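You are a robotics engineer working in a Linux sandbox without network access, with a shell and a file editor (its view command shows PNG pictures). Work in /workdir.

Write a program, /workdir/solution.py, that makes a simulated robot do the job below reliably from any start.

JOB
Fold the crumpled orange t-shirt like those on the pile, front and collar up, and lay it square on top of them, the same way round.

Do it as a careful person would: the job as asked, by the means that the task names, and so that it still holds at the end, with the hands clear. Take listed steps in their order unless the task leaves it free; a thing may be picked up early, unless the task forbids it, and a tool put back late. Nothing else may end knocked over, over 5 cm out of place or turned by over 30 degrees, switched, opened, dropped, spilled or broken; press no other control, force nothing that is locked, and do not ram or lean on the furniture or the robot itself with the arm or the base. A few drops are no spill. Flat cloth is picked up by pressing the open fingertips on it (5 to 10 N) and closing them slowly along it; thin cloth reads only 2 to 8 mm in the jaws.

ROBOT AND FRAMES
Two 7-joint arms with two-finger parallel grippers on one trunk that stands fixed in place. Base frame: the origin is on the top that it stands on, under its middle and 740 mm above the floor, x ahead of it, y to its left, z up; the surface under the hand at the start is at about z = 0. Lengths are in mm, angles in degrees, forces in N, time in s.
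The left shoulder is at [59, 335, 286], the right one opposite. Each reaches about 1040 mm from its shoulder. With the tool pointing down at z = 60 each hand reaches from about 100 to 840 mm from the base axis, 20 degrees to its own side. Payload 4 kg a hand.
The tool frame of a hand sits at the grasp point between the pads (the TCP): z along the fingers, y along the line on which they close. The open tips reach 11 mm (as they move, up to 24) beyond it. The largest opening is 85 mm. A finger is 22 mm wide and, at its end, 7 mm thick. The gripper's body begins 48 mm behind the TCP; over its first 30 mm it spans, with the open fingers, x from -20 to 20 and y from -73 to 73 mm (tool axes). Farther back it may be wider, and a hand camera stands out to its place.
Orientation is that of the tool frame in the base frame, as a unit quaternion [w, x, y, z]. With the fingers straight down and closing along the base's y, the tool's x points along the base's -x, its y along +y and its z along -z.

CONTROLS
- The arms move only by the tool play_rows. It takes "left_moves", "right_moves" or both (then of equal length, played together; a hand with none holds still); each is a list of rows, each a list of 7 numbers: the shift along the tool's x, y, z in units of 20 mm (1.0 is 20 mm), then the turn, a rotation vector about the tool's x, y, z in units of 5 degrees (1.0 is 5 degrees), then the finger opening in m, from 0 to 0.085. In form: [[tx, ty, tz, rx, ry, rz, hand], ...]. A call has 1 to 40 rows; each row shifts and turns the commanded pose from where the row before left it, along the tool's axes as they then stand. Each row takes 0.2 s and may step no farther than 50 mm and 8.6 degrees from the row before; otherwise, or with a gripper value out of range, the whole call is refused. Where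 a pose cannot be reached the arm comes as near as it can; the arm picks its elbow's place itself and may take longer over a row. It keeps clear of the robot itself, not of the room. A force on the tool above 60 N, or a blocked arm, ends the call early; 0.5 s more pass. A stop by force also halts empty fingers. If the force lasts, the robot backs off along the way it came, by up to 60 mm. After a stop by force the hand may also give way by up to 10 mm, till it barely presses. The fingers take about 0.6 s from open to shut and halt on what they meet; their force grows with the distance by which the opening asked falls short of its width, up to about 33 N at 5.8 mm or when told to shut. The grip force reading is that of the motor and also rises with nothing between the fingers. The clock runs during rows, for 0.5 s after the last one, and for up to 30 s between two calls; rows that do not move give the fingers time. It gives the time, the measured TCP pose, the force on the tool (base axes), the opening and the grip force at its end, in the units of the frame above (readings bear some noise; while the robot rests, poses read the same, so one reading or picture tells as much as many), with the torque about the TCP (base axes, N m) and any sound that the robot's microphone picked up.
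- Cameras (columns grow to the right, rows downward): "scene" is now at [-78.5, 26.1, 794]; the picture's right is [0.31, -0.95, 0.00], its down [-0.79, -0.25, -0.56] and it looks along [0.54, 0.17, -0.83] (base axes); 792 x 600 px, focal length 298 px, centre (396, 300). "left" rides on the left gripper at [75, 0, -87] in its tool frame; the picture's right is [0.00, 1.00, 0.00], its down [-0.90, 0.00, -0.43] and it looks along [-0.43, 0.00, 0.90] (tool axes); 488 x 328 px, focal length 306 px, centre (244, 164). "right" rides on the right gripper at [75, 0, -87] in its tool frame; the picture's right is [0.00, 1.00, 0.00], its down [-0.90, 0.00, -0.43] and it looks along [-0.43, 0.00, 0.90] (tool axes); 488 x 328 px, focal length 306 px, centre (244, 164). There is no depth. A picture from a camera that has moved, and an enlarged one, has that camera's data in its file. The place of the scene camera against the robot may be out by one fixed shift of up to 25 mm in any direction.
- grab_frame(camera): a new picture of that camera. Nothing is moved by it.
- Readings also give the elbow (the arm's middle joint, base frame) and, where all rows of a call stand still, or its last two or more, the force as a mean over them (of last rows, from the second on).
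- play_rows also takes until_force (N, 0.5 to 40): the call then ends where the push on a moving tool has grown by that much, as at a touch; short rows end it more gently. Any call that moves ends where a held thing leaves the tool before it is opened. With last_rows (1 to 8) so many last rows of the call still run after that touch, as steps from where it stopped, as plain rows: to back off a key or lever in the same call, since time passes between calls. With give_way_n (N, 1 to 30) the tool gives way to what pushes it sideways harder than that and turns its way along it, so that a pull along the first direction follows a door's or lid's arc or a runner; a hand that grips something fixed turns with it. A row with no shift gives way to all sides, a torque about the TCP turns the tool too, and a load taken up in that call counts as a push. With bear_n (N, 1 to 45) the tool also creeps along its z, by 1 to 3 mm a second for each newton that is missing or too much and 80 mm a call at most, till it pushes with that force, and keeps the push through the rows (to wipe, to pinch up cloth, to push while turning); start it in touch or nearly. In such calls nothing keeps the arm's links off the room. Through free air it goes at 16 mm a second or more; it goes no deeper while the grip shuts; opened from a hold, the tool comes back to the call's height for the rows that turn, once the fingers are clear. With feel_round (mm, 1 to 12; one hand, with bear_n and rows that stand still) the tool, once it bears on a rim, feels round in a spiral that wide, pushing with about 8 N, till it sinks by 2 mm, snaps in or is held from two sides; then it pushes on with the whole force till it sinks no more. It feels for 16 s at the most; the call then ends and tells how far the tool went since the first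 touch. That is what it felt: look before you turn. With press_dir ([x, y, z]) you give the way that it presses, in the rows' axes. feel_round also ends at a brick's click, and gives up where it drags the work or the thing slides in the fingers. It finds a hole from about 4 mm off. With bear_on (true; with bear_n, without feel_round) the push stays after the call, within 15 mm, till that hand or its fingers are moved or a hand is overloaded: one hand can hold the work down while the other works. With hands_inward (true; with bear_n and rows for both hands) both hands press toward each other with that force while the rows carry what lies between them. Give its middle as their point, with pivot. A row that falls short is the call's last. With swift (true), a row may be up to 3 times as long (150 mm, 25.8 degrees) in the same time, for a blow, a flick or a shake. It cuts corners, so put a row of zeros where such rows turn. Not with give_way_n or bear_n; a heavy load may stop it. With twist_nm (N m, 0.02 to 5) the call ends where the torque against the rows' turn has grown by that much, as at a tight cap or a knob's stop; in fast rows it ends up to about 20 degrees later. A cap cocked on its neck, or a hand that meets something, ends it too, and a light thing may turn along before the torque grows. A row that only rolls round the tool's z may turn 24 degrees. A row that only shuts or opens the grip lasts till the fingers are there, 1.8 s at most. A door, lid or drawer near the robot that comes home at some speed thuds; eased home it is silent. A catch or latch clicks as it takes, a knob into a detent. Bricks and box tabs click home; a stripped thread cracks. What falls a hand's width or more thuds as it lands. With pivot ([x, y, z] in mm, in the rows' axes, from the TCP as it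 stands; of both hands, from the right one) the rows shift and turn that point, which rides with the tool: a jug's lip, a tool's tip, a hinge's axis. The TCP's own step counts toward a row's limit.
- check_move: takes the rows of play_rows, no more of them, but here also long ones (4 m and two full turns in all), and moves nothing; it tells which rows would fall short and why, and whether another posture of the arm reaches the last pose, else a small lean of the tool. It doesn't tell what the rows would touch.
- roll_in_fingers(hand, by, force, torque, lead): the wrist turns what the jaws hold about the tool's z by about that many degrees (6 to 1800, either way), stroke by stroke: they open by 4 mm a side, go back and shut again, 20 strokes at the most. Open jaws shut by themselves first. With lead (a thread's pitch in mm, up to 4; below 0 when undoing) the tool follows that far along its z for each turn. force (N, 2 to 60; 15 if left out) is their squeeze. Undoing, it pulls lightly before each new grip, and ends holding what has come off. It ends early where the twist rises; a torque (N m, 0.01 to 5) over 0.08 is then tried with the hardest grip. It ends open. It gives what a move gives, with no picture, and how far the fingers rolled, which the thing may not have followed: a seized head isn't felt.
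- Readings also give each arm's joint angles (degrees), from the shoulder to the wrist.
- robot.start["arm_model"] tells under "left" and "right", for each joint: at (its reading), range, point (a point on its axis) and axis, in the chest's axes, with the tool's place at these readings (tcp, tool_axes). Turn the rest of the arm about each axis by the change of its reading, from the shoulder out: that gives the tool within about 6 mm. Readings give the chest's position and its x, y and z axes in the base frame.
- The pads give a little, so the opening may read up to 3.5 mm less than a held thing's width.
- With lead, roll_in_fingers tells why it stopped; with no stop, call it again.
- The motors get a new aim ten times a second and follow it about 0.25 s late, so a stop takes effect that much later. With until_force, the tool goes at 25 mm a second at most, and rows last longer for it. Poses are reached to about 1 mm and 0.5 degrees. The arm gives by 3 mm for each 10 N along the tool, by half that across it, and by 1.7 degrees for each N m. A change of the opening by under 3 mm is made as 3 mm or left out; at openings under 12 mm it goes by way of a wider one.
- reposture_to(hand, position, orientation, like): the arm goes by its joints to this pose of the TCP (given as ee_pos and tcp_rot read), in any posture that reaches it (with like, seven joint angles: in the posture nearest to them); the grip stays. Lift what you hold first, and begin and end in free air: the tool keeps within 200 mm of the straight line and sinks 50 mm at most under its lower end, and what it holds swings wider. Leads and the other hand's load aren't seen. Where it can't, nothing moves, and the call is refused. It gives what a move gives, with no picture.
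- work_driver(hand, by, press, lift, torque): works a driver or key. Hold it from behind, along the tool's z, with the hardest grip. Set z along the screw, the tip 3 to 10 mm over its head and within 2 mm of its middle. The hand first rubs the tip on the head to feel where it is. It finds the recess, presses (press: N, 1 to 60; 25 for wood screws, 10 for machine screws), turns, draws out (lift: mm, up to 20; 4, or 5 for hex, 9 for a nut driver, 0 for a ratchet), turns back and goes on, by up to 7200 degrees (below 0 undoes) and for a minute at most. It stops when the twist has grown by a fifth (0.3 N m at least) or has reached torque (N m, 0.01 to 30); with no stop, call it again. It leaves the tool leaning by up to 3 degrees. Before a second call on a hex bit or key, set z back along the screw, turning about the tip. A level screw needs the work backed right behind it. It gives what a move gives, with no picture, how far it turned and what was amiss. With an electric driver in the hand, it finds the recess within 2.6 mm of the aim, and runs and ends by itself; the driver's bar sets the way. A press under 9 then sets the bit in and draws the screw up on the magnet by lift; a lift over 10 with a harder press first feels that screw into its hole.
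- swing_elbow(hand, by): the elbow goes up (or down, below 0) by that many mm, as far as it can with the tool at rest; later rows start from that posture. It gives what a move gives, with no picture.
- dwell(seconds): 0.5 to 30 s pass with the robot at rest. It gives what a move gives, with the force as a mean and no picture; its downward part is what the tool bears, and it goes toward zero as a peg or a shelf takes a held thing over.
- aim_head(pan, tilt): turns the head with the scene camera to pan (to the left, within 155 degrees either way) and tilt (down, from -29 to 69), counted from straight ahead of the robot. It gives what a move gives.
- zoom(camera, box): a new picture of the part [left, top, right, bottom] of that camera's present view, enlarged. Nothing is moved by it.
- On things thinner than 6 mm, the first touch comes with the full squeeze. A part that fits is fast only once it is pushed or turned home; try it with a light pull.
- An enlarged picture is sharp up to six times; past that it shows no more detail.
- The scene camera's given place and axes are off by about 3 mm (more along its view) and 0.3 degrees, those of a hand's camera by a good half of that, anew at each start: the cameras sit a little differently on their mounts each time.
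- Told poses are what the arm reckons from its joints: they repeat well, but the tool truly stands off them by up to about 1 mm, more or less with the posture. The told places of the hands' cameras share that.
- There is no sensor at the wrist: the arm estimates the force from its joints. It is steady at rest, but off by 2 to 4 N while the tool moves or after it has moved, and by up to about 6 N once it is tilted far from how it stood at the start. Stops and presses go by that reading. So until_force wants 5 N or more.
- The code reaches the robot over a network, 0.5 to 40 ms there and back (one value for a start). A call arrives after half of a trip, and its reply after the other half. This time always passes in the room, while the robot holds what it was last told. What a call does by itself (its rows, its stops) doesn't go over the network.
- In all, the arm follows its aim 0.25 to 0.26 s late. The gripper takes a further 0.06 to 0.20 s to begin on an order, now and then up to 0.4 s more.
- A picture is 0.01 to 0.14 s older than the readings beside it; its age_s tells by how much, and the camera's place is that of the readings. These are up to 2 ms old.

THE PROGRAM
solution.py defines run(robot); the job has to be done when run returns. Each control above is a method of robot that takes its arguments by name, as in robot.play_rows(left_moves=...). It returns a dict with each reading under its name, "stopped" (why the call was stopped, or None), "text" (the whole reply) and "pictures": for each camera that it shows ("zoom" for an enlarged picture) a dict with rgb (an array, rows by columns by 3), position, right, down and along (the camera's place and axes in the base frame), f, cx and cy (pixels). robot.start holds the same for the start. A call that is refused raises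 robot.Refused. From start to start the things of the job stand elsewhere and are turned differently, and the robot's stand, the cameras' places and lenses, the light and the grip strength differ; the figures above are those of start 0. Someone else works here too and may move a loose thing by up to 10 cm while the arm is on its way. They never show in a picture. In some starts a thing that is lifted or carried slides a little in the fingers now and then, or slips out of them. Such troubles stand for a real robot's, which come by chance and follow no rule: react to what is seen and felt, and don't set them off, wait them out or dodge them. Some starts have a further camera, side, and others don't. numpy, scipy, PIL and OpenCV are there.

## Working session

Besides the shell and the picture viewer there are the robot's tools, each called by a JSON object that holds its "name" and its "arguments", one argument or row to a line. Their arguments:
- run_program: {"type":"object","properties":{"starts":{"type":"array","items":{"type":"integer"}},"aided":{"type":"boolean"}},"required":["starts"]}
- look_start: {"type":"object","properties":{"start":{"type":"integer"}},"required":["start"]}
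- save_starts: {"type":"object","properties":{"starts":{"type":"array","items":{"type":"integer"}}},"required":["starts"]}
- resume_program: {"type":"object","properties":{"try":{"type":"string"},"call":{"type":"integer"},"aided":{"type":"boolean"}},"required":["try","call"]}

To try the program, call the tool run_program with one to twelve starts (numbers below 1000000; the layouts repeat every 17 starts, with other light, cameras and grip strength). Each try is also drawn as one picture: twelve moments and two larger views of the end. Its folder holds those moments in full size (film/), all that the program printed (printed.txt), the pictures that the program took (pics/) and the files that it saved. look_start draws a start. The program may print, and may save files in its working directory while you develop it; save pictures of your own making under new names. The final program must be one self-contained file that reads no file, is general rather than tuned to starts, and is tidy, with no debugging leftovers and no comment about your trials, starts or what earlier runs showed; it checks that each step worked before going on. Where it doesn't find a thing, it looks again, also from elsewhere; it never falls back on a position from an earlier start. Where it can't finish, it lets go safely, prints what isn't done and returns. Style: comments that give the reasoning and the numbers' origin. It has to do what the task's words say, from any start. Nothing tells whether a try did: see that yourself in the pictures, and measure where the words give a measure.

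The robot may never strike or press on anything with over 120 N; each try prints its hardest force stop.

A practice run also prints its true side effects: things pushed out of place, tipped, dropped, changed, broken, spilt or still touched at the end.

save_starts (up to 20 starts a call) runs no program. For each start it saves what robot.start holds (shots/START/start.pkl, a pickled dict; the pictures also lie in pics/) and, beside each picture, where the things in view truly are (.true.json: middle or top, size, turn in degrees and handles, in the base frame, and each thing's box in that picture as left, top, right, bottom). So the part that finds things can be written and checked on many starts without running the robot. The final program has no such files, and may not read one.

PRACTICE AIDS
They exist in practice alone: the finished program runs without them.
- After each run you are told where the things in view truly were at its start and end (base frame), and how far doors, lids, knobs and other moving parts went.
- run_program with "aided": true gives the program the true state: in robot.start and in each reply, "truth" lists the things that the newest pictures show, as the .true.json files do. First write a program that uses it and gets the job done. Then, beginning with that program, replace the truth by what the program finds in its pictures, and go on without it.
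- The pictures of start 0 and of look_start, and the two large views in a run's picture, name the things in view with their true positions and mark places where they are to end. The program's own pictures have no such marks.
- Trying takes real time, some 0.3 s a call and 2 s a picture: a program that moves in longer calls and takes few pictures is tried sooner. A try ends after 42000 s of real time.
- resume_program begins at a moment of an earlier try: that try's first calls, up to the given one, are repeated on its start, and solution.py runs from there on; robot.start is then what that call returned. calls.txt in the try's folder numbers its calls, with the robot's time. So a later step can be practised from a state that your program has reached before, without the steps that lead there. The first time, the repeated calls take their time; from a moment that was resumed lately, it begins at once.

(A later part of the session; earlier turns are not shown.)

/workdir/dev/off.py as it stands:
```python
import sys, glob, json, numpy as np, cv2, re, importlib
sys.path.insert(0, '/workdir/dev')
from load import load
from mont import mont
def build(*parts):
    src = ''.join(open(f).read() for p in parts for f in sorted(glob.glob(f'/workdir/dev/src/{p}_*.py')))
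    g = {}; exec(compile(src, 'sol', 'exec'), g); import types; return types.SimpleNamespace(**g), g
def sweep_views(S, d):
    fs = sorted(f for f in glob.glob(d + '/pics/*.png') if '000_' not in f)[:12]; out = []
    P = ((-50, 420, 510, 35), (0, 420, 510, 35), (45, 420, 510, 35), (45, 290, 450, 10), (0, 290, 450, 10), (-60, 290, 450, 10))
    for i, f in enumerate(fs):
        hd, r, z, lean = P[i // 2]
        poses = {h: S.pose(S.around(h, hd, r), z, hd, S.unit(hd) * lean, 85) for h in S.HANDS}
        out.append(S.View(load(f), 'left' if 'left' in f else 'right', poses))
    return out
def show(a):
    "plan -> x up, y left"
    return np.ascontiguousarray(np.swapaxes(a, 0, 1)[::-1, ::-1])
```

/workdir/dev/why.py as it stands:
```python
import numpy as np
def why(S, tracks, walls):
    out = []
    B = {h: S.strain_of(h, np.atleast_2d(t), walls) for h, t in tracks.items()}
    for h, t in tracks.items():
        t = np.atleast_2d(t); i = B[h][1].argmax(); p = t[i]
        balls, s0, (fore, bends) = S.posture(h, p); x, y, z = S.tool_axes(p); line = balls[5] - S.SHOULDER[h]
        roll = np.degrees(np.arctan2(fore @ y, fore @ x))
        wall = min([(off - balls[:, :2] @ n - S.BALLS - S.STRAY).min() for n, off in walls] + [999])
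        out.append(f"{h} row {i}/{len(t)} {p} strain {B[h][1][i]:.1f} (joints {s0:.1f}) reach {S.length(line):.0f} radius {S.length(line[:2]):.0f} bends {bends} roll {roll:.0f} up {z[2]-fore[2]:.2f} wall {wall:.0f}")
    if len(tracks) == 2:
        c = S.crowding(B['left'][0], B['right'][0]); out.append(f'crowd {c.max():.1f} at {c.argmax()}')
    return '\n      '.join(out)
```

View /workdir/dev/m.png

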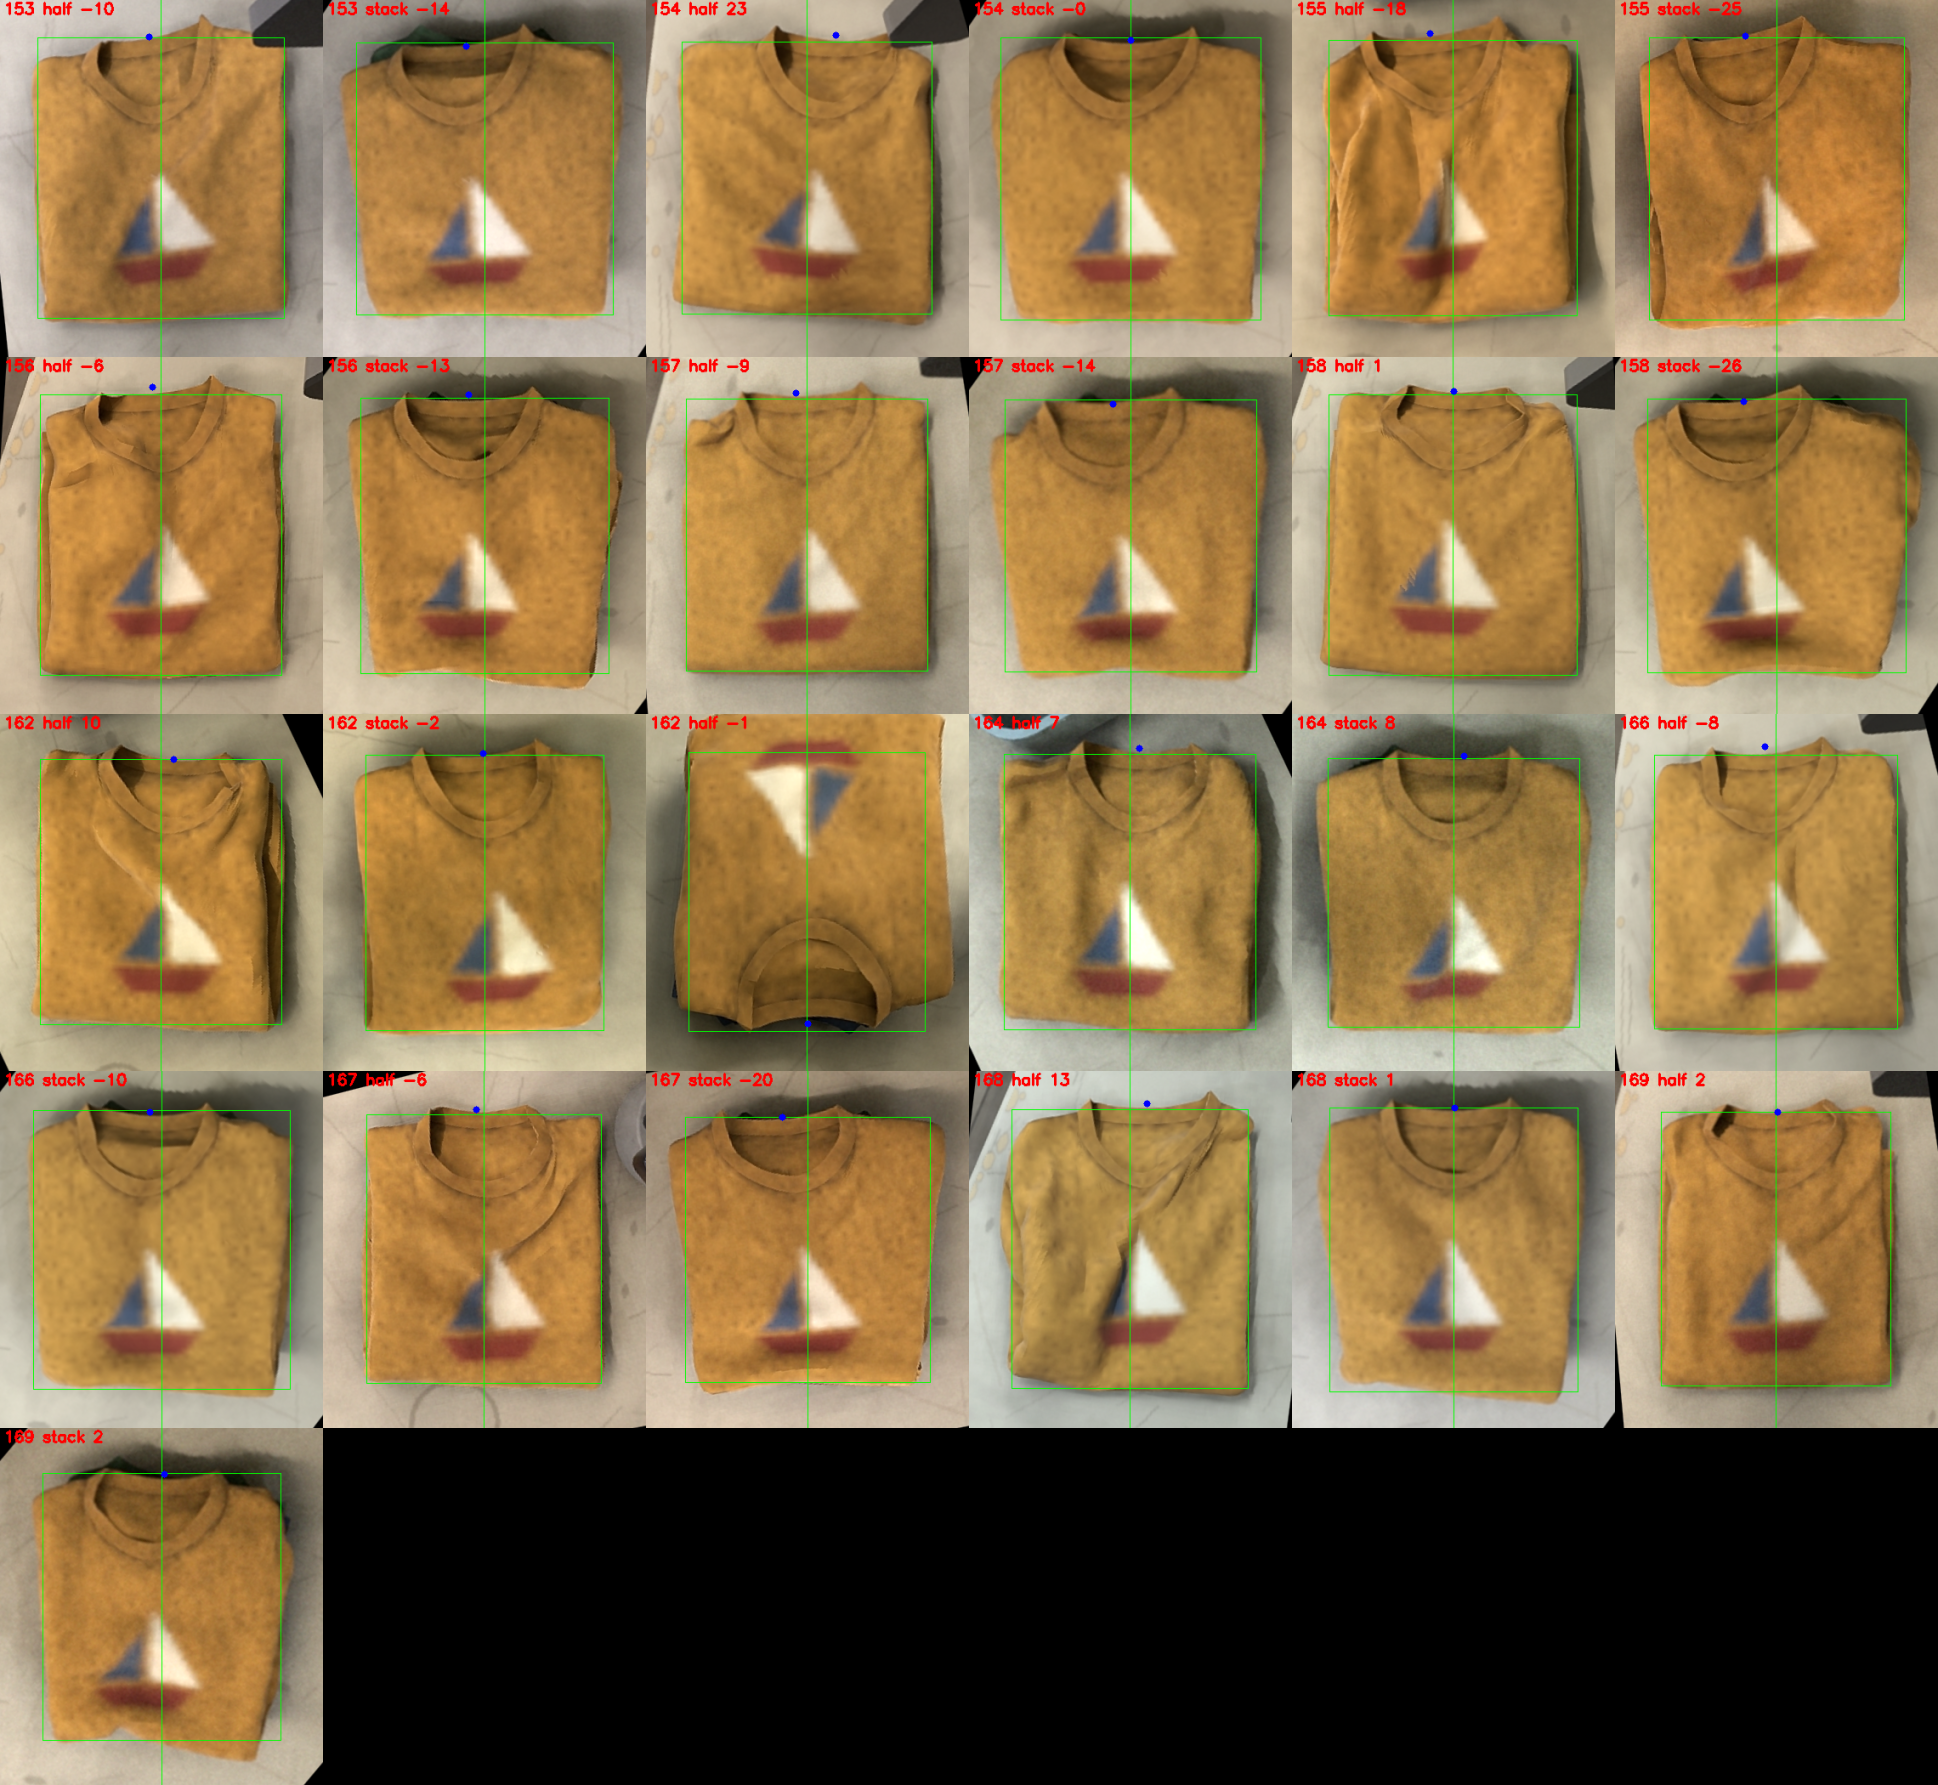

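```bash
cd /workdir/dev; cat strips.py; cat folds.py | head -30; sed -n '/^class Pile/,$p' src/e_room.py
```

```text
"""strips.py run: edges of the shirt around the side folds, in the frame of the flat shirt"""
from off import *
S, g = build('[a-i]'); np.set_printoptions(precision=0, suppress=True, linewidth=250); ims = []
for d in sorted(glob.glob(f'/workdir/runs/{sys.argv[1]}*_start*')):
    L = open(d + '/log.txt').read().split('== step after call ')[1:]
    sh = sorted(int(re.findall(r'shirt_(\d+)', f)[0]) for f in glob.glob(d + '/shirt_*.txt')); fr = None
    def get(i):
        c0 = int(L[i].split()[0]); s = [k for k in sh if c0 < k]
        if not s: return None
        T = object.__new__(S.Shirt); T.trace(np.loadtxt(f'{d}/shirt_{s[0]}.txt').reshape(-1, 2)); return T
    names = [(re.findall(r"-- do ..(\w+)", b) or ['-'])[-1] for b in L]
    for i in range(len(L) - 2):
        if names[i:i + 2] == ['side', 'side']:
            fr = np.array(eval(re.findall(r'fit \[array\((\[.*?\])', L[i])[-1].replace('.,', ',')), float); fr = get(i).fit(S.BODY, fr)[0]
            im = np.zeros((500, 460, 3), 'u1'); px = lambda p: np.rint(p * (1, -1) + (230, 465)).astype('i4')
            cv2.polylines(im, [px(S.box(93, 0, 428))], True, (90, 90, 90))
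            for j, c in ((0, (0, 160, 255)), (1, (0, 255, 0)), (2, (255, 255, 255))):
                T = get(i + j)
                if T is None: continue
                cv2.polylines(im, [px(S.to_local(fr, T.outline))], True, c)
                t = re.search(r'neck (\[.*?\])', L[i + j]); n = S.to_local(fr, np.array(eval(t[1])[:2])) if t else None
                if t: cv2.circle(im, tuple(px(n).tolist()), 3, c, -1)
                print(d[14:], i + j, 'neck', n, 'R', np.array([T.edge(fr, 0, 1, y) for y in (20, 100, 200, 300, 380)]), 'L', np.array([T.edge(fr, 0, -1, y) for y in (20, 100, 200, 300, 380)]))
            cv2.putText(im, f'{d[19:]} {i}', (180, 240), 0, .5, (0, 255, 255), 1); ims.append(im)
mont(ims, 'm.png', 5, 390, 424)
"""folds.py run: fold lines after each side fold / half fold, from the saved outlines"""
from off import *
S, g = build('[a-i]'); np.set_printoptions(precision=0, suppress=True, linewidth=250)
for d in sorted(glob.glob(f'/workdir/runs/{sys.argv[1]}*_start*')):
    L = open(d + '/log.txt').read().split('== step after call ')[1:]
    sh = sorted(int(re.findall(r'shirt_(\d+)', f)[0]) for f in glob.glob(d + '/shirt_*.txt')); fr = None
    for i, blk in enumerate(L):
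        c0 = int(blk.split()[0]); s = [k for k in sh if c0 < k]
        if not s: continue
        done = re.findall(r"'(\w+)'", blk.split('\n')[0]); o = np.loadtxt(f'{d}/shirt_{s[0]}.txt').reshape(-1, 2)
        T = object.__new__(S.Shirt); T.trace(o)
        if done[-1] == 'hem' and "do ['side']" in blk:
            fr, mis = T.fit(S.BODY, T.hem()[0]); x, y = S.to_local(fr, T.outline).T
            print(d[14:], 'flat misfit', round(float(mis)), 'hemhalf', [round(T.edge(fr, 0, s, 14)) for s in (1, -1)], 'sleeves', [(round(s * x[j]), round(y[j])) for s in (1, -1) for j in [np.argmax(s * x + y / 2)]], 'len', round(y.max()))
        elif done[-1] == 'side' and fr is not None:
            for s in (1, -1): print('    ', s, np.array([T.edge(fr, 0, s, y) for y in range(20, 390, 40)]), end='')
            t = re.search(r'own (\[\[.*?\]\]) neck (\[.*?\])', blk); print(' neck', S.to_local(fr, np.array(eval(t[2])[:2])), 'top', re.search(r'top ([\d.]+)', blk)[1])
class Pile:
    """The folded shirts: a frame at their middle with y toward the collar, their size and height."""

    def __init__(self, frame, size, top):
        self.frame, self.size, self.top = frame, size, top
        self.body = size - (14, 12)      # what to fold to: folds spread a little, and the collar's points stand out

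    def local(self, margin=0):
        half = self.size / 2 + margin
        return box(half[0], -half[1], half[1])

    def outline(self, margin=0):
        return to_world(self.frame, self.local(margin))


class Room:
    """The table, its walls, and what stands on it apart from the orange shirt."""

    def __init__(self, views):
        self.corners, self.walls = find_table(views)
        self.top = filled(self.corners)
        self.to_edge = distance_to(~self.top) - distance_to(self.top)
        # What the survey could not see counts as taken, except right round the robot's own posts.
        self.things = np.zeros_like(self.top)
        posts = np.any([filled(box(105, -105, 105) + (x, y)) for x, y, _, _ in POSTS[:3]], 0)
        self.blind = opened(self.top & ~np.any([view.seen() for view in views], 0) & ~posts, 50)
        self.note(views)

    def tint(self, view):
        """Colour of each pixel as against the bare table's, whatever the light and the camera's cast."""
        tint = np.log(view.colour[..., ::2] / view.colour[..., 1:2])
        on_table = look_up(self.top, view.ground()) & view.valid & ~view.orange
        if on_table.sum() < 2000:
            return np.zeros_like(tint)
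        light = view.colour.sum(-1)
        return tint - np.median(tint[on_table & (light >= np.median(light[on_table]))], 0)

    def foreign(self, views, height):
        """Where the views show something that is not the table, and where the shirt does not hide that.

        The table's own tint varies by 0.05; a pale blue basket differs from it by 0.2.
        """
        other = blend(views, lambda view: (length(self.tint(view)) > .13) & ~view.shirt(), height)[0]
        shown = blend(views, lambda view: ~view.shirt(), height)[0]
        return opened((other > shown / 2) & (shown > .3) & (self.to_edge > 12), 14), shown > .3

    def note(self, views):
        """Bring the plan of the things up to date where these views see."""
        foreign, shown = self.foreign(views, 20)
        self.things = opened(np.where(shown, foreign, self.things), 14)
        self.outlines = [cv2.convexHull(o.astype(np.float32))[:, 0].astype(float) for o in outlines(self.things, 2500)]
        self.to_things = distance_to(np.any([self.blind] + [filled(o) for o in self.outlines], 0))

    def cramp(self, cloth):
        """How tight it is for cloth to lie at these points."""
        to_posts = np.min([length(cloth - (x, y)) - radius for x, y, radius, _ in POSTS[:3]], 0)
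        return (excess(look_up(self.to_edge, cloth).min(-1), 45, -5) + excess(to_posts.min(-1), 45, 5)
                + excess(look_up(self.to_things, cloth).min(-1), 70, 15))

    def pile_outline(self):
        """The thing whose size is most like that of a shirt folded in thirds and in half."""
        misfits = [abs(np.log(np.sort(rectangle(o, 0)[1]) / (.58 * 2 * HEM, NECK[1] / 2))).max() for o in self.outlines]
        return self.outlines[np.argmin(misfits)] if misfits and min(misfits) < .25 else None

    def measure_pile(self, view, near, top):
        """The top shirt of the pile, from a view that shows all four sides; None if it does not."""
        tint = view.plan(self.tint(view), top - 6)        # its rounded rim lies a little below its top
        seen = view.seen(top - 6)
        known = filled(near) & seen & (length(tint) > .13) & (view.plan(view.shirt(), top - 6) < .5)
        if known.sum() * CELL ** 2 < 5000:
            return None
        colour = np.median(tint[known], 0)
        same = opened(seen & (length(tint - colour) < length(colour) / 2) & (self.to_edge > 0), 6)
        found = [o for o in outlines(same, 15000) if length(o.mean(0) - near.mean(0)) < 200]
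        if not found or np.mean(look_up(distance_to(~seen), found[0]) < 6) > .15:       # a whole side is 22 %
            return None
        frame, size = rectangle(found[0], 0)
        if size[0] > size[1]:
            frame, size = rectangle(found[0], frame[2] + 90)
        # A print sits on the chest, and that lies toward the fold, away from the collar.
        printed = (distance_to(~filled(found[0])) > 8) & ~same
        if printed.sum() * CELL ** 2 < 300:
            return None
        if to_local(frame, cells_to_mm(np.argwhere(printed)[:, ::-1])).mean(0)[1] > 0:
            frame[2] = wrap(frame[2] + 180)
        return Pile(frame, size + 10, top)                # the rim's last 5 mm are lost in its shadow
```

```bash
cd /workdir/dev; python3 strips.py 033
```

```text
033_start159 4 neck [ -9. 429.] R [163. 159. 156. 219. 164.] L [155. 158. 160. 233. 180.]
033_start159 5 neck [ -7. 428.] R [97. 96. 93. 91. 95.] L [157. 159. 160. 232. 182.]
033_start159 6 neck [-10. 426.] R [98. 97. 94. 91. 93.] L [81. 83. 80. 80. 84.]
033_start159 14 neck [ -0. 423.] R [161. 161. 160. 215. 168.] L [160. 161. 162. 195. 170.]
033_start159 15 neck [ -0. 423.] R [98. 97. 91. 88. 85.] L [163. 164. 162. 195. 171.]
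033_start159 16 neck [ -0. 423.] R [99. 97. 92. 88. 86.] L [86. 86. 83. 80. 79.]
033_start160 6 neck [ -5. 423.] R [158. 158. 160. 226. 171.] L [157. 159. 159. 188. 162.]
033_start160 7 neck [ -6. 420.] R [158. 159. 160. 227. 168.] L [76. 76. 76. 72. 72.]
033_start160 8 neck [ -5. 419.] R [94. 95. 94. 93. 94.] L [74. 75. 77. 73. 70.]
033_start161 5 neck [  6. 420.] R [159. 157. 159. 187. 153.] L [154. 157. 159. 165. 174.]
033_start161 6 neck [  6. 420.] R [164. 161. 161. 191. 154.] L [83. 89. 93. 94. 93.]
033_start161 7 neck [  6. 420.] R [89. 92. 89. 84. 80.] L [82. 89. 93. 95. 93.]
033_start161 15 neck [  1. 424.] R [154. 156. 160. 229. 176.] L [158. 158. 158. 212. 161.]
033_start161 16 neck [ -2. 421.] R [159. 160. 163. 232. 176.] L [66. 79. 82. 82. 81.]
033_start161 17 neck [ -0. 421.] R [ 95.  98.  98.  98. 101.] L [69. 82. 83. 82. 80.]
033_start163 6 neck [ 10. 424.] R [160. 156. 155. 180. 172.] L [158. 157. 158. 216. 162.]
033_start163 7 neck [ 10. 422.] R [161. 158. 158. 183. 176.] L [80. 85. 85. 83. 80.]
033_start163 8 neck [ 10. 421.] R [90. 96. 94. 95. 96.] L [79. 85. 85. 83. 80.]
033_start165 6 neck [ -6. 425.] R [159. 157. 155. 187. 150.] L [154. 156. 158. 197. 170.]
033_start165 7 neck [ -6. 425.] R [93. 99. 99. 99. 98.] L [156. 160. 158. 197. 171.]
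033_start165 8 neck [ -5. 425.] R [ 95. 100.  99. 101. 100.] L [82. 82. 77. 76. 73.]
033_start165 16 neck [ -8. 424.] R [157. 157. 158. 225. 150.] L [154. 154. 156. 194. 166.]
033_start165 17 neck [ -7. 423.] R [91. 93. 94. 92. 93.] L [152. 153. 155. 193. 166.]
033_start165 18 neck [ -7. 423.] R [92. 93. 94. 93. 94.] L [78. 84. 86. 81. 82.]
033_start170 12 neck [ -0. 426.] R [160. 154. 153. 192. 163.] L [157. 157. 158. 196. 168.]
033_start170 13 neck [ -1. 425.] R [96. 98. 95. 92. 87.] L [157. 158. 159. 197. 167.]
033_start170 14 neck [ -0. 426.] R [ 99. 101.  98.  95.  90.] L [78. 78. 79. 77. 75.]
033_start171 6 neck [-13. 427.] R [159. 156. 155. 192. 163.] L [155. 156. 158. 206. 166.]
033_start171 7 neck [-12. 425.] R [85. 91. 92. 87. 88.] L [154. 156. 158. 206. 167.]
033_start171 8 neck [-11. 426.] R [87. 92. 92. 88. 89.] L [73. 79. 82. 82. 83.]
033_start172 6 neck [-17. 425.] R [163. 159. 156. 186. 170.] L [150. 155. 160. 198. 158.]
033_start172 7 neck [-15. 424.] R [88. 91. 93. 87. 89.] L [151. 157. 162. 198. 160.]
033_start172 8 neck [-15. 424.] R [99. 96. 97. 90. 91.] L [65. 81. 91. 98. 98.]
033_start179 6 neck [ -6. 427.] R [158. 158. 159. 227. 158.] L [154. 156. 157. 192. 169.]
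033_start179 7 neck [ -6. 427.] R [94. 99. 99. 96. 98.] L [154. 156. 159. 190. 170.]
033_start179 8 neck [ -6. 427.] R [ 94. 100. 101.  98. 100.] L [74. 72. 69. 68. 68.]
033_start181 11 neck [  2. 424.] R [158. 158. 158. 206. 165.] L [156. 156. 160. 200. 169.]
033_start181 12 neck [  2. 423.] R [92. 93. 89. 84. 82.] L [157. 158. 161. 202. 168.]
033_start181 13 neck [  1. 422.] R [87. 89. 87. 84. 81.] L [81. 83. 83. 81. 81.]
033_start184 4 neck [ -0. 423.] R [159. 159. 159. 188. 170.] L [153. 158. 159. 206. 154.]
033_start184 5 neck [  1. 423.] R [93. 93. 93. 90. 91.] L [152. 155. 156. 205. 151.]
033_start184 6 neck [ -0. 422.] R [95. 94. 93. 90. 89.] L [78. 86. 87. 88. 93.]
033_start186 8 neck [ -7. 428.] R [157. 157. 158. 200. 167.] L [157. 159. 160. 201. 170.]
033_start186 9 neck [ -7. 428.] R [156. 157. 158. 201. 168.] L [83. 86. 80. 78. 74.]
033_start186 10 neck [ -4. 426.] R [83. 89. 88. 85. 86.] L [82. 87. 80. 77. 74.]
```

View /workdir/dev/m.png

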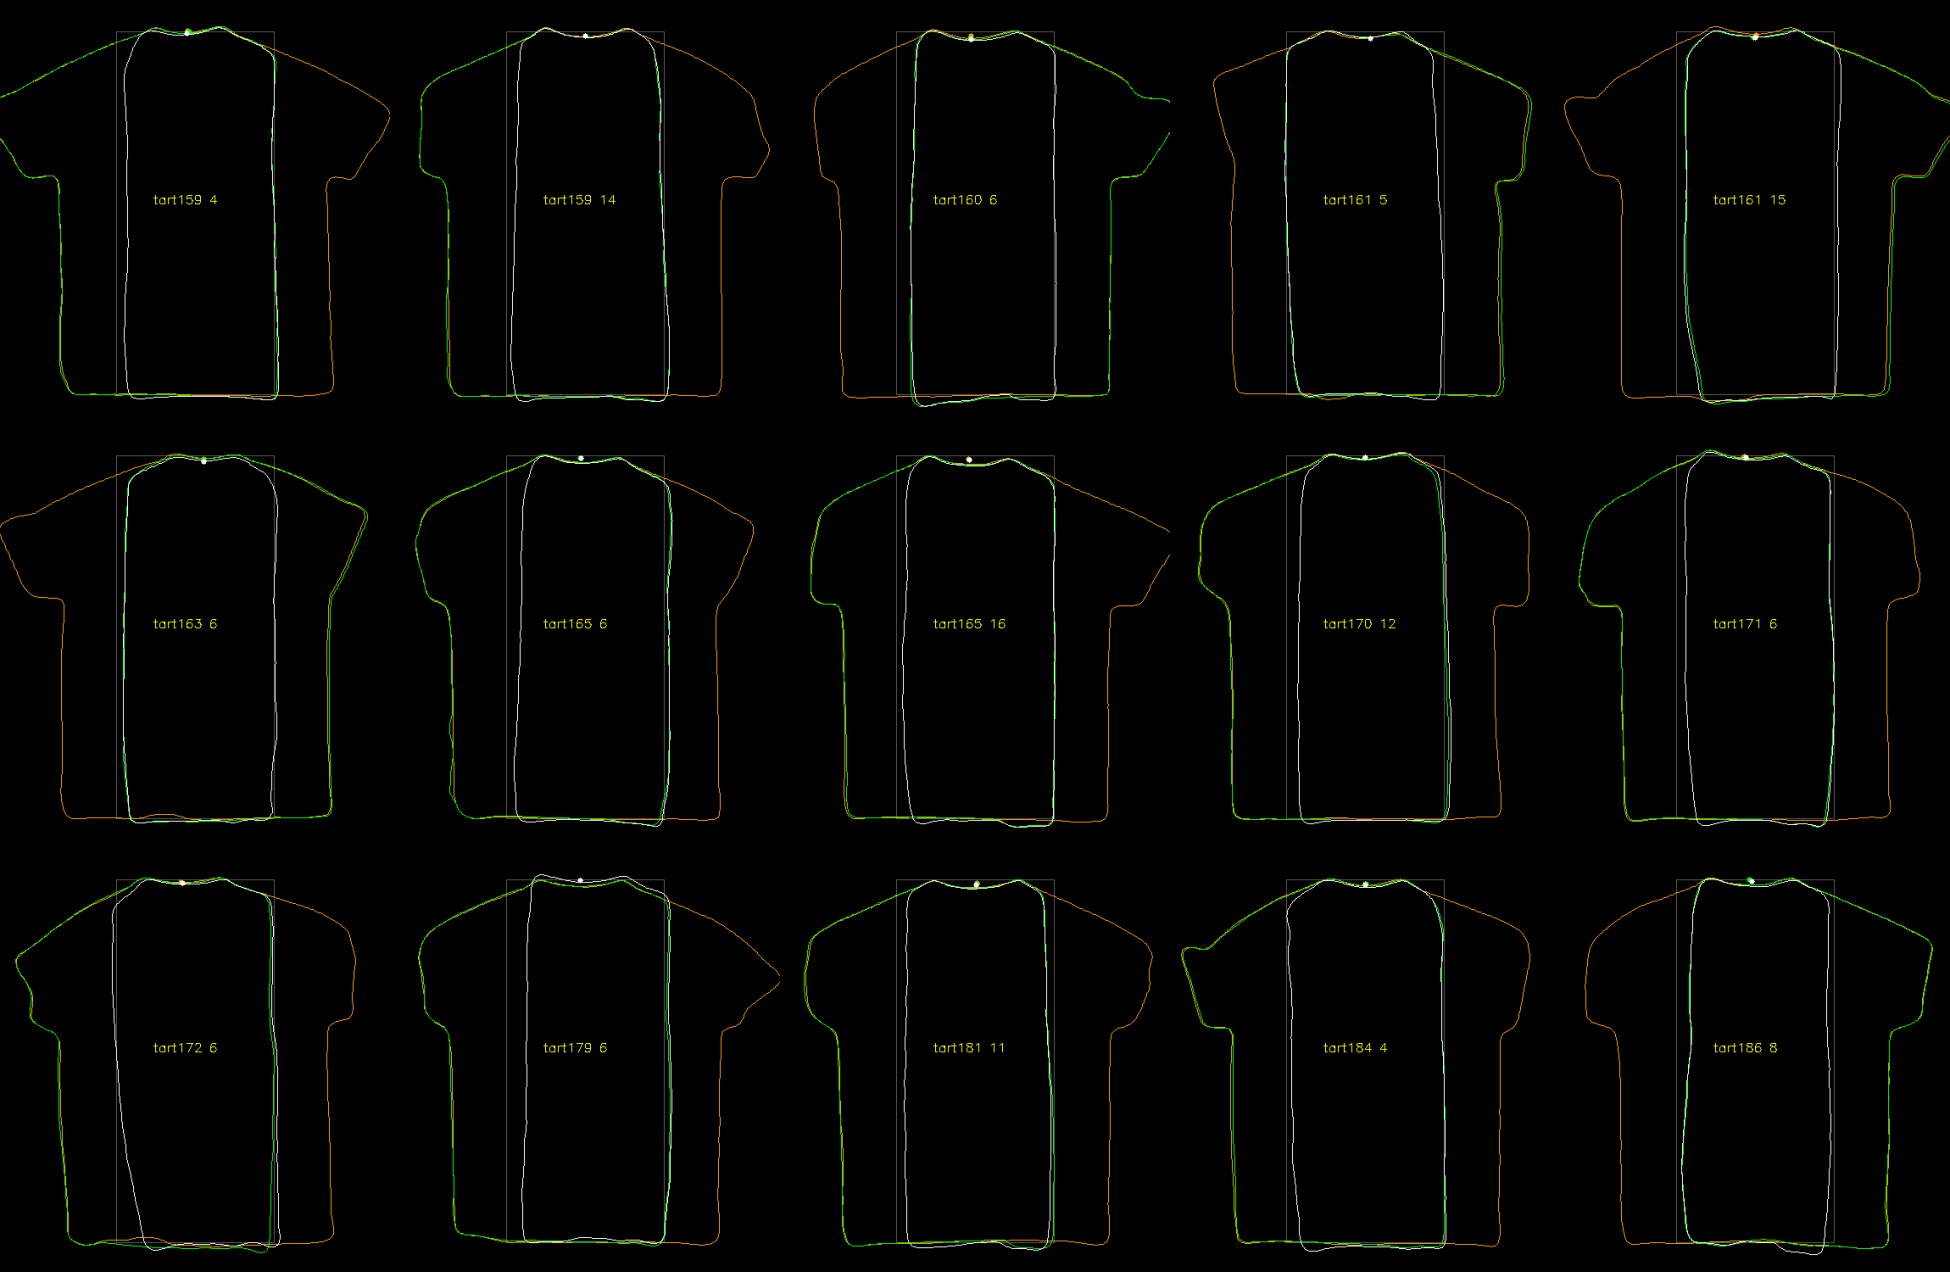

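```bash
cd /workdir/dev; python3 neck.py "027 028 031 033" 2>&1 | cut -c1-260
```

```text
/027_start35 hem  -9/-12  one  -9/-10 [81. 85. 79.] side  -0/ -2 [187. 185. 179.] tow   1/ -5 [188. 190. 178.] half  -2/ -2 [190. 194. 187.] stack   3/  8 [179. 193. 195.] 
/027_start37 hem   3/ -2  one  -1/ -4 [84. 81. 76.] side   5/  2 [187. 180. 168.] tow   9/  8 [189. 182. 165.] half   1/  0 [182. 193. 196.] stack -14/ -9 [172. 187. 198.] 
/027_start39 hem   5/ -1  one   3/ -3 [88. 85. 79.] side  13/  7 [189. 186. 178.] tow  11/  9 [191. 186. 177.] half -16/-13 [192. 192. 192.] stack -24/-22 [174. 193. 202.] 
/027_start40 hem   0/ -2  one   2/  0 [88. 91. 87.] side   3/  2 [184. 187. 177.] tow   5/  6 [185. 184. 175.] half -14/-14 [189. 194. 194.] stack -13/-13 [175. 188. 193.] 
/027_start41 hem  -2/ -4  one  -0/ -2 [87. 91. 96.] side  -7/-10 [182. 185. 183.] tow  -3/ -6 [186. 185. 183.] half  -4/ -2 [189. 190. 188.] stack -14/-16 [178. 192. 207.] 
/027_start42 hem   0/  3  one   6/  9 [91. 92. 93.] side  -0/  4 [183. 182. 179.] tow   3/  4 [185. 181. 177.] half  -2/ 29 [184. 184. 186.] stack  -6/ -7 [171. 182. 192.] 
/027_start44 hem  -4/  2  one  -3/  3 [84. 86. 83.] side  -3/  2 [185. 180. 170.] tow   1/  5 [187. 180. 169.] half   8/ 16 [180. 185. 185.] 
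/027_start44 hem -11/ -4  
/027_start46 hem   4/  2  one   5/  2 [89. 88. 86.] side   6/  6 [183. 181. 177.] tow   7/  6 [183. 183. 176.] half  -5/ -3 [186. 189. 188.] stack -13/-10 [174. 193. 202.] 
/027_start48 hem  -7/ -2  one  -8/ -5 [85. 86. 82.] side  -3/  0 [186. 185. 175.] tow  -3/  0 [187. 185. 174.] half  -7/ -4 [187. 188. 186.] stack  -4/ -3 [177. 187. 191.] 
/027_start60 hem   4/  2  one  -7/ -8 [75. 90. 91.] 
/027_start60 hem   2/  2  one   3/  5 [96. 93. 92.] side  -2/  0 [190. 181. 173.] half   5/  3 [181. 186. 191.] 
/027_start62 hem  -0/  2  one   3/  3 [91. 90. 88.] side   0/  3 [187. 190. 181.] half -11/ -8 [192. 199. 198.] stack  -0/ -8 [174. 191. 199.] 
/027_start87 hem   4/  3  one   8/  9 [90. 89. 84.] side   2/  3 [182. 171. 165.] half -28/-26 [177. 182. 182.] stack -27/-36 [170. 189. 195.] 
028_start104 hem  -1/ -1  one   6/  7 [93. 93. 93.] side  -2/ -1 [184. 181. 175.] half  -4/ -8 [182. 183. 183.] stack  -6/ -6 [170. 188. 203.] 
028_start111 hem  -4/ -8  one  -4/ -6 [93. 89. 83.] side   9/  7 [192. 189. 184.] half -13/ -6 [188. 195. 194.] stack -27/-26 [181. 188. 200.] 
028_start111 hem   4/ -4  one   6/  6 [103. 104. 105.] side   7/  6 [202. 214. 208.] half -10/-10 [220. 234. 245.] 
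028_start113 hem  -6/ -2  one  -5/ -4 [97. 88. 80.] side  -2/  0 [195. 178. 165.] half  -6/ -6 [186. 198. 198.] stack -10/-14 [177. 197. 210.] 
028_start128 hem -12/ -8  one -10/ -8 [95. 93. 86.] side -10/ -8 [192. 187. 175.] half -15/-33 [195. 197. 196.] stack   2/  0 [181. 192. 205.] 
028_start130 hem   9/  8  one   6/  7 [94. 88. 85.] side   2/  4 [191. 177. 166.] half  -5/ -8 [180. 194. 195.] stack -24/-26 [179. 186. 199.] 
/028_start47 hem -17/-15  one -13/-15 [96. 89. 84.] side -10/-11 [194. 182. 173.] tow  -7/-10 [195. 183. 171.] half   8/ 31 [184. 191. 191.] stack   1/ 27 [178. 195. 198.] 
/028_start49 hem  -4/ -4  one  -5/ -4 [95. 86. 79.] side  -1/  0 [187. 172. 161.] tow   2/  2 [183. 171. 158.] half  -3/ -2 [175. 183. 183.] stack  -9/ -6 [167. 192. 201.] 
/028_start49 hem  -1/  3  one   1/  5 [103.  96.  87.] 
/028_start50 hem  -3/ -6  one  -1/ -4 [92. 93. 94.] side  -2/ -4 [184. 190. 191.] tow  -1/  0 [183. 190. 193.] half  -7/ -6 [201. 204. 196.] stack -41/-38 [189. 206. 217.] 
/028_start65 hem  -9/ -8  one   0/  6 [ 90. 100. 103.] side  -7/ -4 [183. 198. 191.] tow  -3/  2 [185. 195. 194.] half  -4/ 31 [200. 199. 188.] stack -17/-21 [189. 208. 216.] 
/028_start65 hem  -6/  0  
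/028_start94 hem  -6/ -8  one  -5/ -3 [89. 91. 90.] side  -5/ -6 [187. 188. 179.] half   4/  3 [193. 200. 194.] 
/028_start96 hem   0/  0  one  -0/  0 [89. 88. 84.] side   1/  6 [193. 186. 180.] half   7/ -7 [191. 198. 209.] stack  -3/-10 [191. 210. 217.] 
031_start153 hem   3/  6  one  -8/ -4 [85. 87. 86.] side  -0/  4 [180. 185. 188.] tow   3/  2 [183. 185. 187.] half  -9/ -8 [191. 194. 195.] stack -15/-17 [187. 202. 217.] 
031_start154 hem -24/-24  one -22/-24 [85. 88. 93.] side -21/-22 [183. 188. 187.] tow -18/-19 [183. 190. 188.] half  22/ 22 [200. 195. 194.] stack  -0/  1 [189. 207. 213.] 
031_start155 hem  -0/ -1  one   1/  3 [92. 89. 85.] side  12/ 12 [187. 189. 188.] half -19/-14 [193. 195. 198.] stack -25/-28 [190. 201. 208.] 
031_start156 hem -10/-12  one  -9/-12 [94. 88. 78.] side   2/  1 [188. 185. 179.] tow   3/ -2 [186. 186. 179.] half  -7/ -4 [190. 190. 183.] stack -12/-10 [175. 197. 206.] 
031_start157 hem -11/ -6  one -10/ -7 [88. 87. 87.] side  -2/  2 [185. 188. 189.] tow   2/  2 [187. 189. 188.] half  -9/ 29 [188. 191. 188.] stack -13/-18 [182. 202. 213.] 
031_start158 hem  -1/  2  one  -1/  0 [94. 84. 77.] 
031_start158 hem  -9/-14  one  -8/ 25 [91. 92. 90.] side  -3/  5 [179. 190. 182.] tow  -2/  0 [184. 190. 181.] half   1/-29 [198. 196. 189.] stack -26/-28 [181. 205. 222.] 
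031_start162 hem  -0/  0  one   1/  1 [ 91.  98. 100.] side -13/-13 [181. 183. 178.] half  10/-31 [191. 191. 188.] stack  -1/ -2 [184. 187. 198.] 
031_start164 hem  -8/ -3  one -10/ -4 [92. 94. 94.] side -15/-10 [188. 190. 182.] half   8/  8 [196. 199. 199.] stack   8/  0 [186. 201. 210.] 
031_start166 hem  -6/ -6  one   0/  5 [90. 95. 98.] side  -3/  1 [178. 187. 190.] tow   1/  4 [180. 188. 190.] half  -8/ -6 [195. 192. 188.] stack  -9/-10 [186. 202. 205.] 
031_start167 hem   0/-10  one  -2/ -5 [83. 86. 88.] side   4/  0 [172. 181. 186.] tow   3/  1 [174. 183. 186.] half  -6/ 29 [185. 186. 179.] stack -19/-22 [180. 194. 211.] 
031_start168 hem   1/  0  one  -1/ -4 [86. 89. 85.] side   1/  0 [172. 184. 175.] tow   3/  0 [174. 183. 174.] half  12/ 16 [184. 192. 189.] stack   1/  0 [174. 196. 205.] 
031_start169 hem -13/-11  one  -4/ -2 [91. 94. 87.] side  -6/ -4 [180. 182. 173.] tow  -4/ -3 [182. 184. 174.] half   1/ 27 [179. 182. 180.] stack   2/  2 [173. 189. 196.] 
033_start159 hem  -6/ -6  one  -2/ -2 [95. 95. 98.] side -15/-20 [180. 173. 178.] tow -13/-13 [175. 172. 174.] half  16/ 24 [183. 186. 182.] 
033_start159 hem   4/  5  one   4/  4 [101.  94.  90.] side  -3/ -2 [186. 175. 166.] tow  -2/  0 [180. 175. 160.] half   4/ 19 [178. 183. 183.] stack   5/  5 [172. 187. 196.] 
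033_start160 hem  -2/ -1  one -103/ 39 [80. 73. 95.] side -15/-17 [167. 170. 165.] tow -10/-15 [171. 169. 164.] half   3/  2 [172. 178. 174.] stack  -2/ -3 [160. 179. 192.] 
033_start161 hem   6/ -4  one -63/ 31 [ 93.  91. 108.] side  15/  8 [173. 182. 174.] tow  15/ 10 [176. 183. 174.] tow  15/ 10 [178. 184. 175.] half -10/ -7 [189. 190. 186.] 
033_start161 hem   1/ -3  one -95/  6 [ 83.  79. 113.] side  -8/ -6 [166. 180. 182.] tow  -9/ -6 [167. 180. 179.] half  -0/  2 [178. 181. 178.] 
033_start163 hem  12/ 16  one -68/ 14 [ 85.  82. 126.] side   3/  6 [169. 179. 177.] tow   3/  8 [170. 180. 177.] half  -3/-16 [186. 183. 175.] stack -24/-37 [169. 193. 206.] 
033_start165 hem  -6/ -5  one  -8/-10 [93. 97. 98.] side -20/-22 [179. 175. 175.] tow -16/-19 [179. 176. 174.] half  19/ 27 [177. 183. 179.] 
033_start165 hem  -8/ -9  one  -9/ -9 [84. 89. 91.] side -13/-13 [172. 180. 176.] tow  -8/-11 [176. 176. 175.] 
033_start170 hem   0/  2  one  -2/ -2 [95. 94. 86.] side  -7/ -6 [177. 176. 166.] tow  -1/ -4 [175. 179. 164.] half  -2/ 23 [182. 188. 176.] stack -15/-14 [177. 191. 196.] 
033_start171 hem -11/-10  one  -3/ -2 [82. 93. 95.] side -12/-11 [161. 174. 172.] tow -12/ -9 [167. 176. 170.] tow -11/-11 [168. 175. 170.] half  17/ 10 [173. 174. 170.] stack   6/  6 [167. 181. 189.] 
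033_start172 hem -16/-15  one   0/  1 [ 83.  97. 102.] side  -5/ -3 [163. 189. 189.] half  17/ -7 [188. 187. 185.] stack  -9/-37 [186. 202. 215.] 
033_start179 hem  -6/ -6  one  -4/ -4 [91. 98. 99.] side -23/-22 [170. 170. 168.] half  11/ 13 [177. 174. 173.] 
033_start181 hem   2/  0  one   7/  6 [90. 89. 86.] side   1/  0 [169. 170. 162.] half -10/ -9 [176. 175. 175.] stack -15/-20 [170. 184. 196.] 
033_start184 hem  -1/ -2  one   3/  2 [86. 90. 93.] side   1/  0 [174. 179. 180.] tow   0/  4 [174. 181. 183.] half  -5/ -1 [182. 184. 182.] stack -11/-14 [172. 192. 205.] 
033_start186 hem  -7/ -7  one -100/ 39 [ 86.  77. 117.] side -11/-17 [167. 167. 161.] tow  -7/-15 [171. 167. 160.] tow  -7/-13 [173. 165. 161.] 
033_start186 hem   1/ -2  one -91/ 35 [85. 76. 96.] 
hem mean [-3. -0.] sd [7. 4.] max err 10.0
one mean [-11.  13.  90.  90.  91.] sd [27. 36.  6.  6. 10.] max err 142.0
side mean [ -3.   0. 181. 182. 177.] sd [8. 3. 9. 8. 9.] max err 8.0
tow mean [ -1.  -1. 180. 181. 176.] sd [8. 3. 7. 7. 9.] max err 8.0
half mean [ -1.   3. 187. 190. 188.] sd [10. 15.  9.  9. 11.] max err 41.0
stack mean [-10.  -2. 178. 194. 204.] sd [11.  7.  7.  8.  8.] max err 28.0
```

```bash
cd /workdir/dev; sed -n 60,75p ../runs/033_start184/calls.txt | cut -c1-220; ls ../runs/033_start184/pics | tail -8; cat ../runs/033_start184/pics/$(ls ../runs/033_start184/pics | grep json | grep -v true | tail -3 | head -1) | head -c 700; cat t8all.sh; cat t8.py; cat sub.py
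```

```text
60 146.3 s play_rows
61 148.3 s play_rows
62 153.8 s play_rows
63 157.9 s play_rows
64 159.6 s play_rows
65 163.8 s play_rows
66 165.7 s play_rows
67 167.3 s reposture_to
68 171.1 s play_rows
69 173.0 s reposture_to
70 173.0 s grab_frame
71 173.0 s grab_frame
72 175.0 s play_rows
73 175.1 s grab_frame
74 175.1 s grab_frame
75 176.0 s play_rows
201_left.json
201_left.png
202_zoom.json
202_zoom.png
203_right.json
203_right.png
204_zoom.json
204_zoom.png
{"position": [631.0, 415.6, 607.8], "right": [-0.546, -0.8373, -0.0253], "down": [-0.833, 0.5394, 0.1228], "along": [-0.0892, 0.0882, -0.9921], "f": 549.2, "cx": 259.2, "cy": 218.7, "age_s": 0.111}(for a in "0 u" "2 u" "9 u" "14"; do python3 t8.py $a > /tmp/t8_${a% *}.txt 2>&1 & done; wait); for k in 0 2 9 14; do echo "## $k"; sed 's/np.float64//g; s/array//g' /tmp/t8_$k.txt | cut -c1-260; done
"""whole program on a kinematic robot with scripted silhouettes"""
from off import *
from fake import Fake
import time, inspect, os
from why import why
S, g = build('[a-i]'); np.set_printoptions(precision=0, suppress=True, linewidth=250)
k = int(sys.argv[1]); faceup = len(sys.argv) > 2
fr = {0: (655, 484, 46), 14: (619, 448, 46), 2: (129, -555, -89), 9: (79, -505, -89)}[k]
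V = sweep_views(S, f'keep/{k}'); R = S.Room(V)
W = dict(pile=np.array(fr, float), shirt=S.Shirt(V, R, 20).outline, pr=None, z=4)
PR = np.array([(-35, -90), (35, -90), (0, -10)], float)
def hook(pic):
    im = np.full((328, 488, 3), (150, 140, 125), 'u1')
    rays = S.at(np.moveaxis(np.indices((328, 488))[::-1], 0, -1) - (243.5, 163.5), 306) @ np.array([pic['right'], pic['down'], pic['along']])
    def draw(poly, z, c):
        xy = pic['position'][:2] - rays[..., :2] * (pic['position'][2] - z) / np.minimum(rays[..., 2:], -1)
        im[S.look_up(S.filled(poly), xy)] = c
    if k in (2, 9): draw(max(R.outlines, key=S.area), 20, (110, 130, 145))
    draw(S.to_world(W['pile'], S.box(88, -107, 107)), 38, (50, 90, 50)); draw(S.to_world(W['pile'], PR), 42, (200, 200, 200))
    draw(W['shirt'], W['z'], (170, 110, 40))
    if W['pr'] is not None: draw(W['pr'], W['z'], (200, 200, 200))
    return im
robot = Fake(k, R.walls); robot.hook = hook
sweep = S.Hands.sweep
def sw(self): sweep(self); return V
S.Hands.sweep = sw
FULL = np.r_[S.HALF_OUTLINE, S.HALF_OUTLINE[-2:0:-1] * (-1, 1)]
do = S.Job.do; rate = g['rate']; plan = S.Arms.plan; worst = []
def pl(self, *a, **kw):
    r = plan(self, *a, **kw); worst.append(round(float(r[1]), 1))
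    if r[1] > float(os.environ.get('WHY', 999)) and (len(worst) < 2 or abs(worst[-2] - worst[-1]) > 1): print('   WHY', inspect.stack()[2].function, worst[-1], why(S, {h: r[0].get(h, self.pose[h]) for h in S.HANDS}, self.walls))
    return r
S.Arms.plan = pl
def notes():
    N = robot.notes; out = ''
    if N:
        for i, n in ((1, 'wall'), (2, 'arm'), (3, 'lim')): m = min(N, key=lambda x: x[i]); out += f' {n} {m[i]:.0f}({m[0]}{m[4] if i == 3 else ""})'
        out += f' err {max(n[5] for n in N):.0f} repost {robot.repost}'
    N.clear(); robot.repost = 0; return out
def pf(job, name, shirt, options, shape, *a, **kw):
    global faceup
    L = job.layout; t = robot.r['t']; c = time.process_time(); print('   look', worst, notes()); worst.clear()
    rs = [rate(job.room, o)[0] for o, _ in options]
    ok = do(job, name, shirt, options, shape, *a, **kw)
    print(name, ok, 'rating', round(min(rs), 1), 'plans', worst, 't', t, '->', robot.r['t'], 'cpu', round(time.process_time() - c, 1), notes()); worst.clear()
    if not ok: return ok
    W['pr'] = None
    if name in ('heap', 'tip'):
        n = 290 if name == 'heap' else 470
        W['shirt'] = S.to_world(job.frame, np.array([(0, -20), (70, 120), (80, n - 70), (-50, n), (-80, n - 150), (-50, 80)]))
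    elif name == 'spread':
        W['shirt'] = S.to_world(L.spread, np.array([(-205, -15), (0, 50), (205, -15), (110, 220), (135, 250), (110, 330), (10, 290), (-170, 130)] if kw['span'] == 380 else [(-235, -10), (235, -10), (230, 60), (160, 70), (160, 325), (-160, 320), (-160, 70), (-230, 60)]))
    elif name in ('hem', 'turn'):
        st = options[0][0]; new = L.flat
        if name == 'turn':
            hh = min(S.HANDS, key=lambda h: S.to_local(W['f'], st[h][0][:2])[1]); new = S.sideways(L.spread, np.sign(S.to_local(L.spread, st[hh][-1][:2])[0]))
        if 'f' in W and S.to_local(W['f'], st['left'][0][:2])[0] * S.to_local(new, st['left'][-1][:2])[0] < 0: faceup = not faceup
        W['shirt'] = S.to_world(new, FULL); W['f'] = new
        if faceup: W['pr'] = S.to_world(new, PR + (0, 330))
    elif name == 'side':
        loc = S.to_local(job.frame, S.border(W['shirt'], 5)); s = 1 if loc[:, 0].max() > 120 else -1; loc[:, 0] = s * np.minimum(s * loc[:, 0], 86 + 7 * s); W['shirt'] = S.to_world(job.frame, loc)
    elif name == 'tow': W['shirt'] = W['shirt'] + (options[0][0]['left'][1] - options[0][0]['left'][0])[:2]
    elif name == 'half': W['shirt'] = S.to_world(job.frame, S.box(90, -50, 168)); W['pr'] = S.to_world(S.moved(job.frame, 0, 59, 180), PR); W['z'] = 8
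    elif name == 'stack':
        W['shirt'] = S.to_world(W['pile'], np.array([(-94, -112), (94, -112), (94, 106), (50, 118), (28, 104), (-28, 104), (-50, 118), (-94, 106.)])); W['pr'] = S.to_world(W['pile'], PR); W['z'] = 50
    return ok
S.Job.do = pf
push = S.Hands.push
def pu(self, pile, shift):
    push(self, pile, shift); print('push', shift, worst, robot.r['t'], notes()); worst.clear(); d = S.turned(shift, W['pile'][2]); W['pile'][:2] += d
    if W['z'] > 30: W['shirt'] = W['shirt'] + d; W['pr'] = W['pr'] + d
S.Hands.push = pu
lay = S.Layout.__init__
def ly(L, *a): lay(L, *a); print(vars(L.pile), {k: v for k, v in vars(L).items() if k not in ('room', 'pile')})
S.Layout.__init__ = ly
g['STEPS'] = int(os.environ.get('N', 14)); mp = S.Room.measure_pile; ims = []
def m2(self, view, near, top):
    r = mp(self, view, near, top)
    if r is None and os.environ.get('PIC'): ims.append((view.colour * (.4 + .6 * view.valid[..., None])).astype('u1')[..., ::-1]); print(view.eye, top); mont(ims, 'm.png', 3, 488, 328)
    return r
S.Room.measure_pile = m2
S.run(robot); print('end', robot.r['t'], time.process_time(), W['pile'], notes())
def sub(f, *pairs):
    f = '/workdir/dev/' + f; s = open(f).read()
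    for a, b in zip(pairs[::2], pairs[1::2]):
        assert s.count(a) == 1, (f, a, s.count(a)); s = s.replace(a, b)
    open(f, 'w').write(s)
def cut(f, a, b, new):
    f = '/workdir/dev/' + f; s = open(f).read(); assert s.count(a) == 1, (f, a, s.count(a))
    i = s.index(a); j = s.index(b, i + 1) if b else len(s); open(f, 'w').write(s[:i] + new + s[j:])
```

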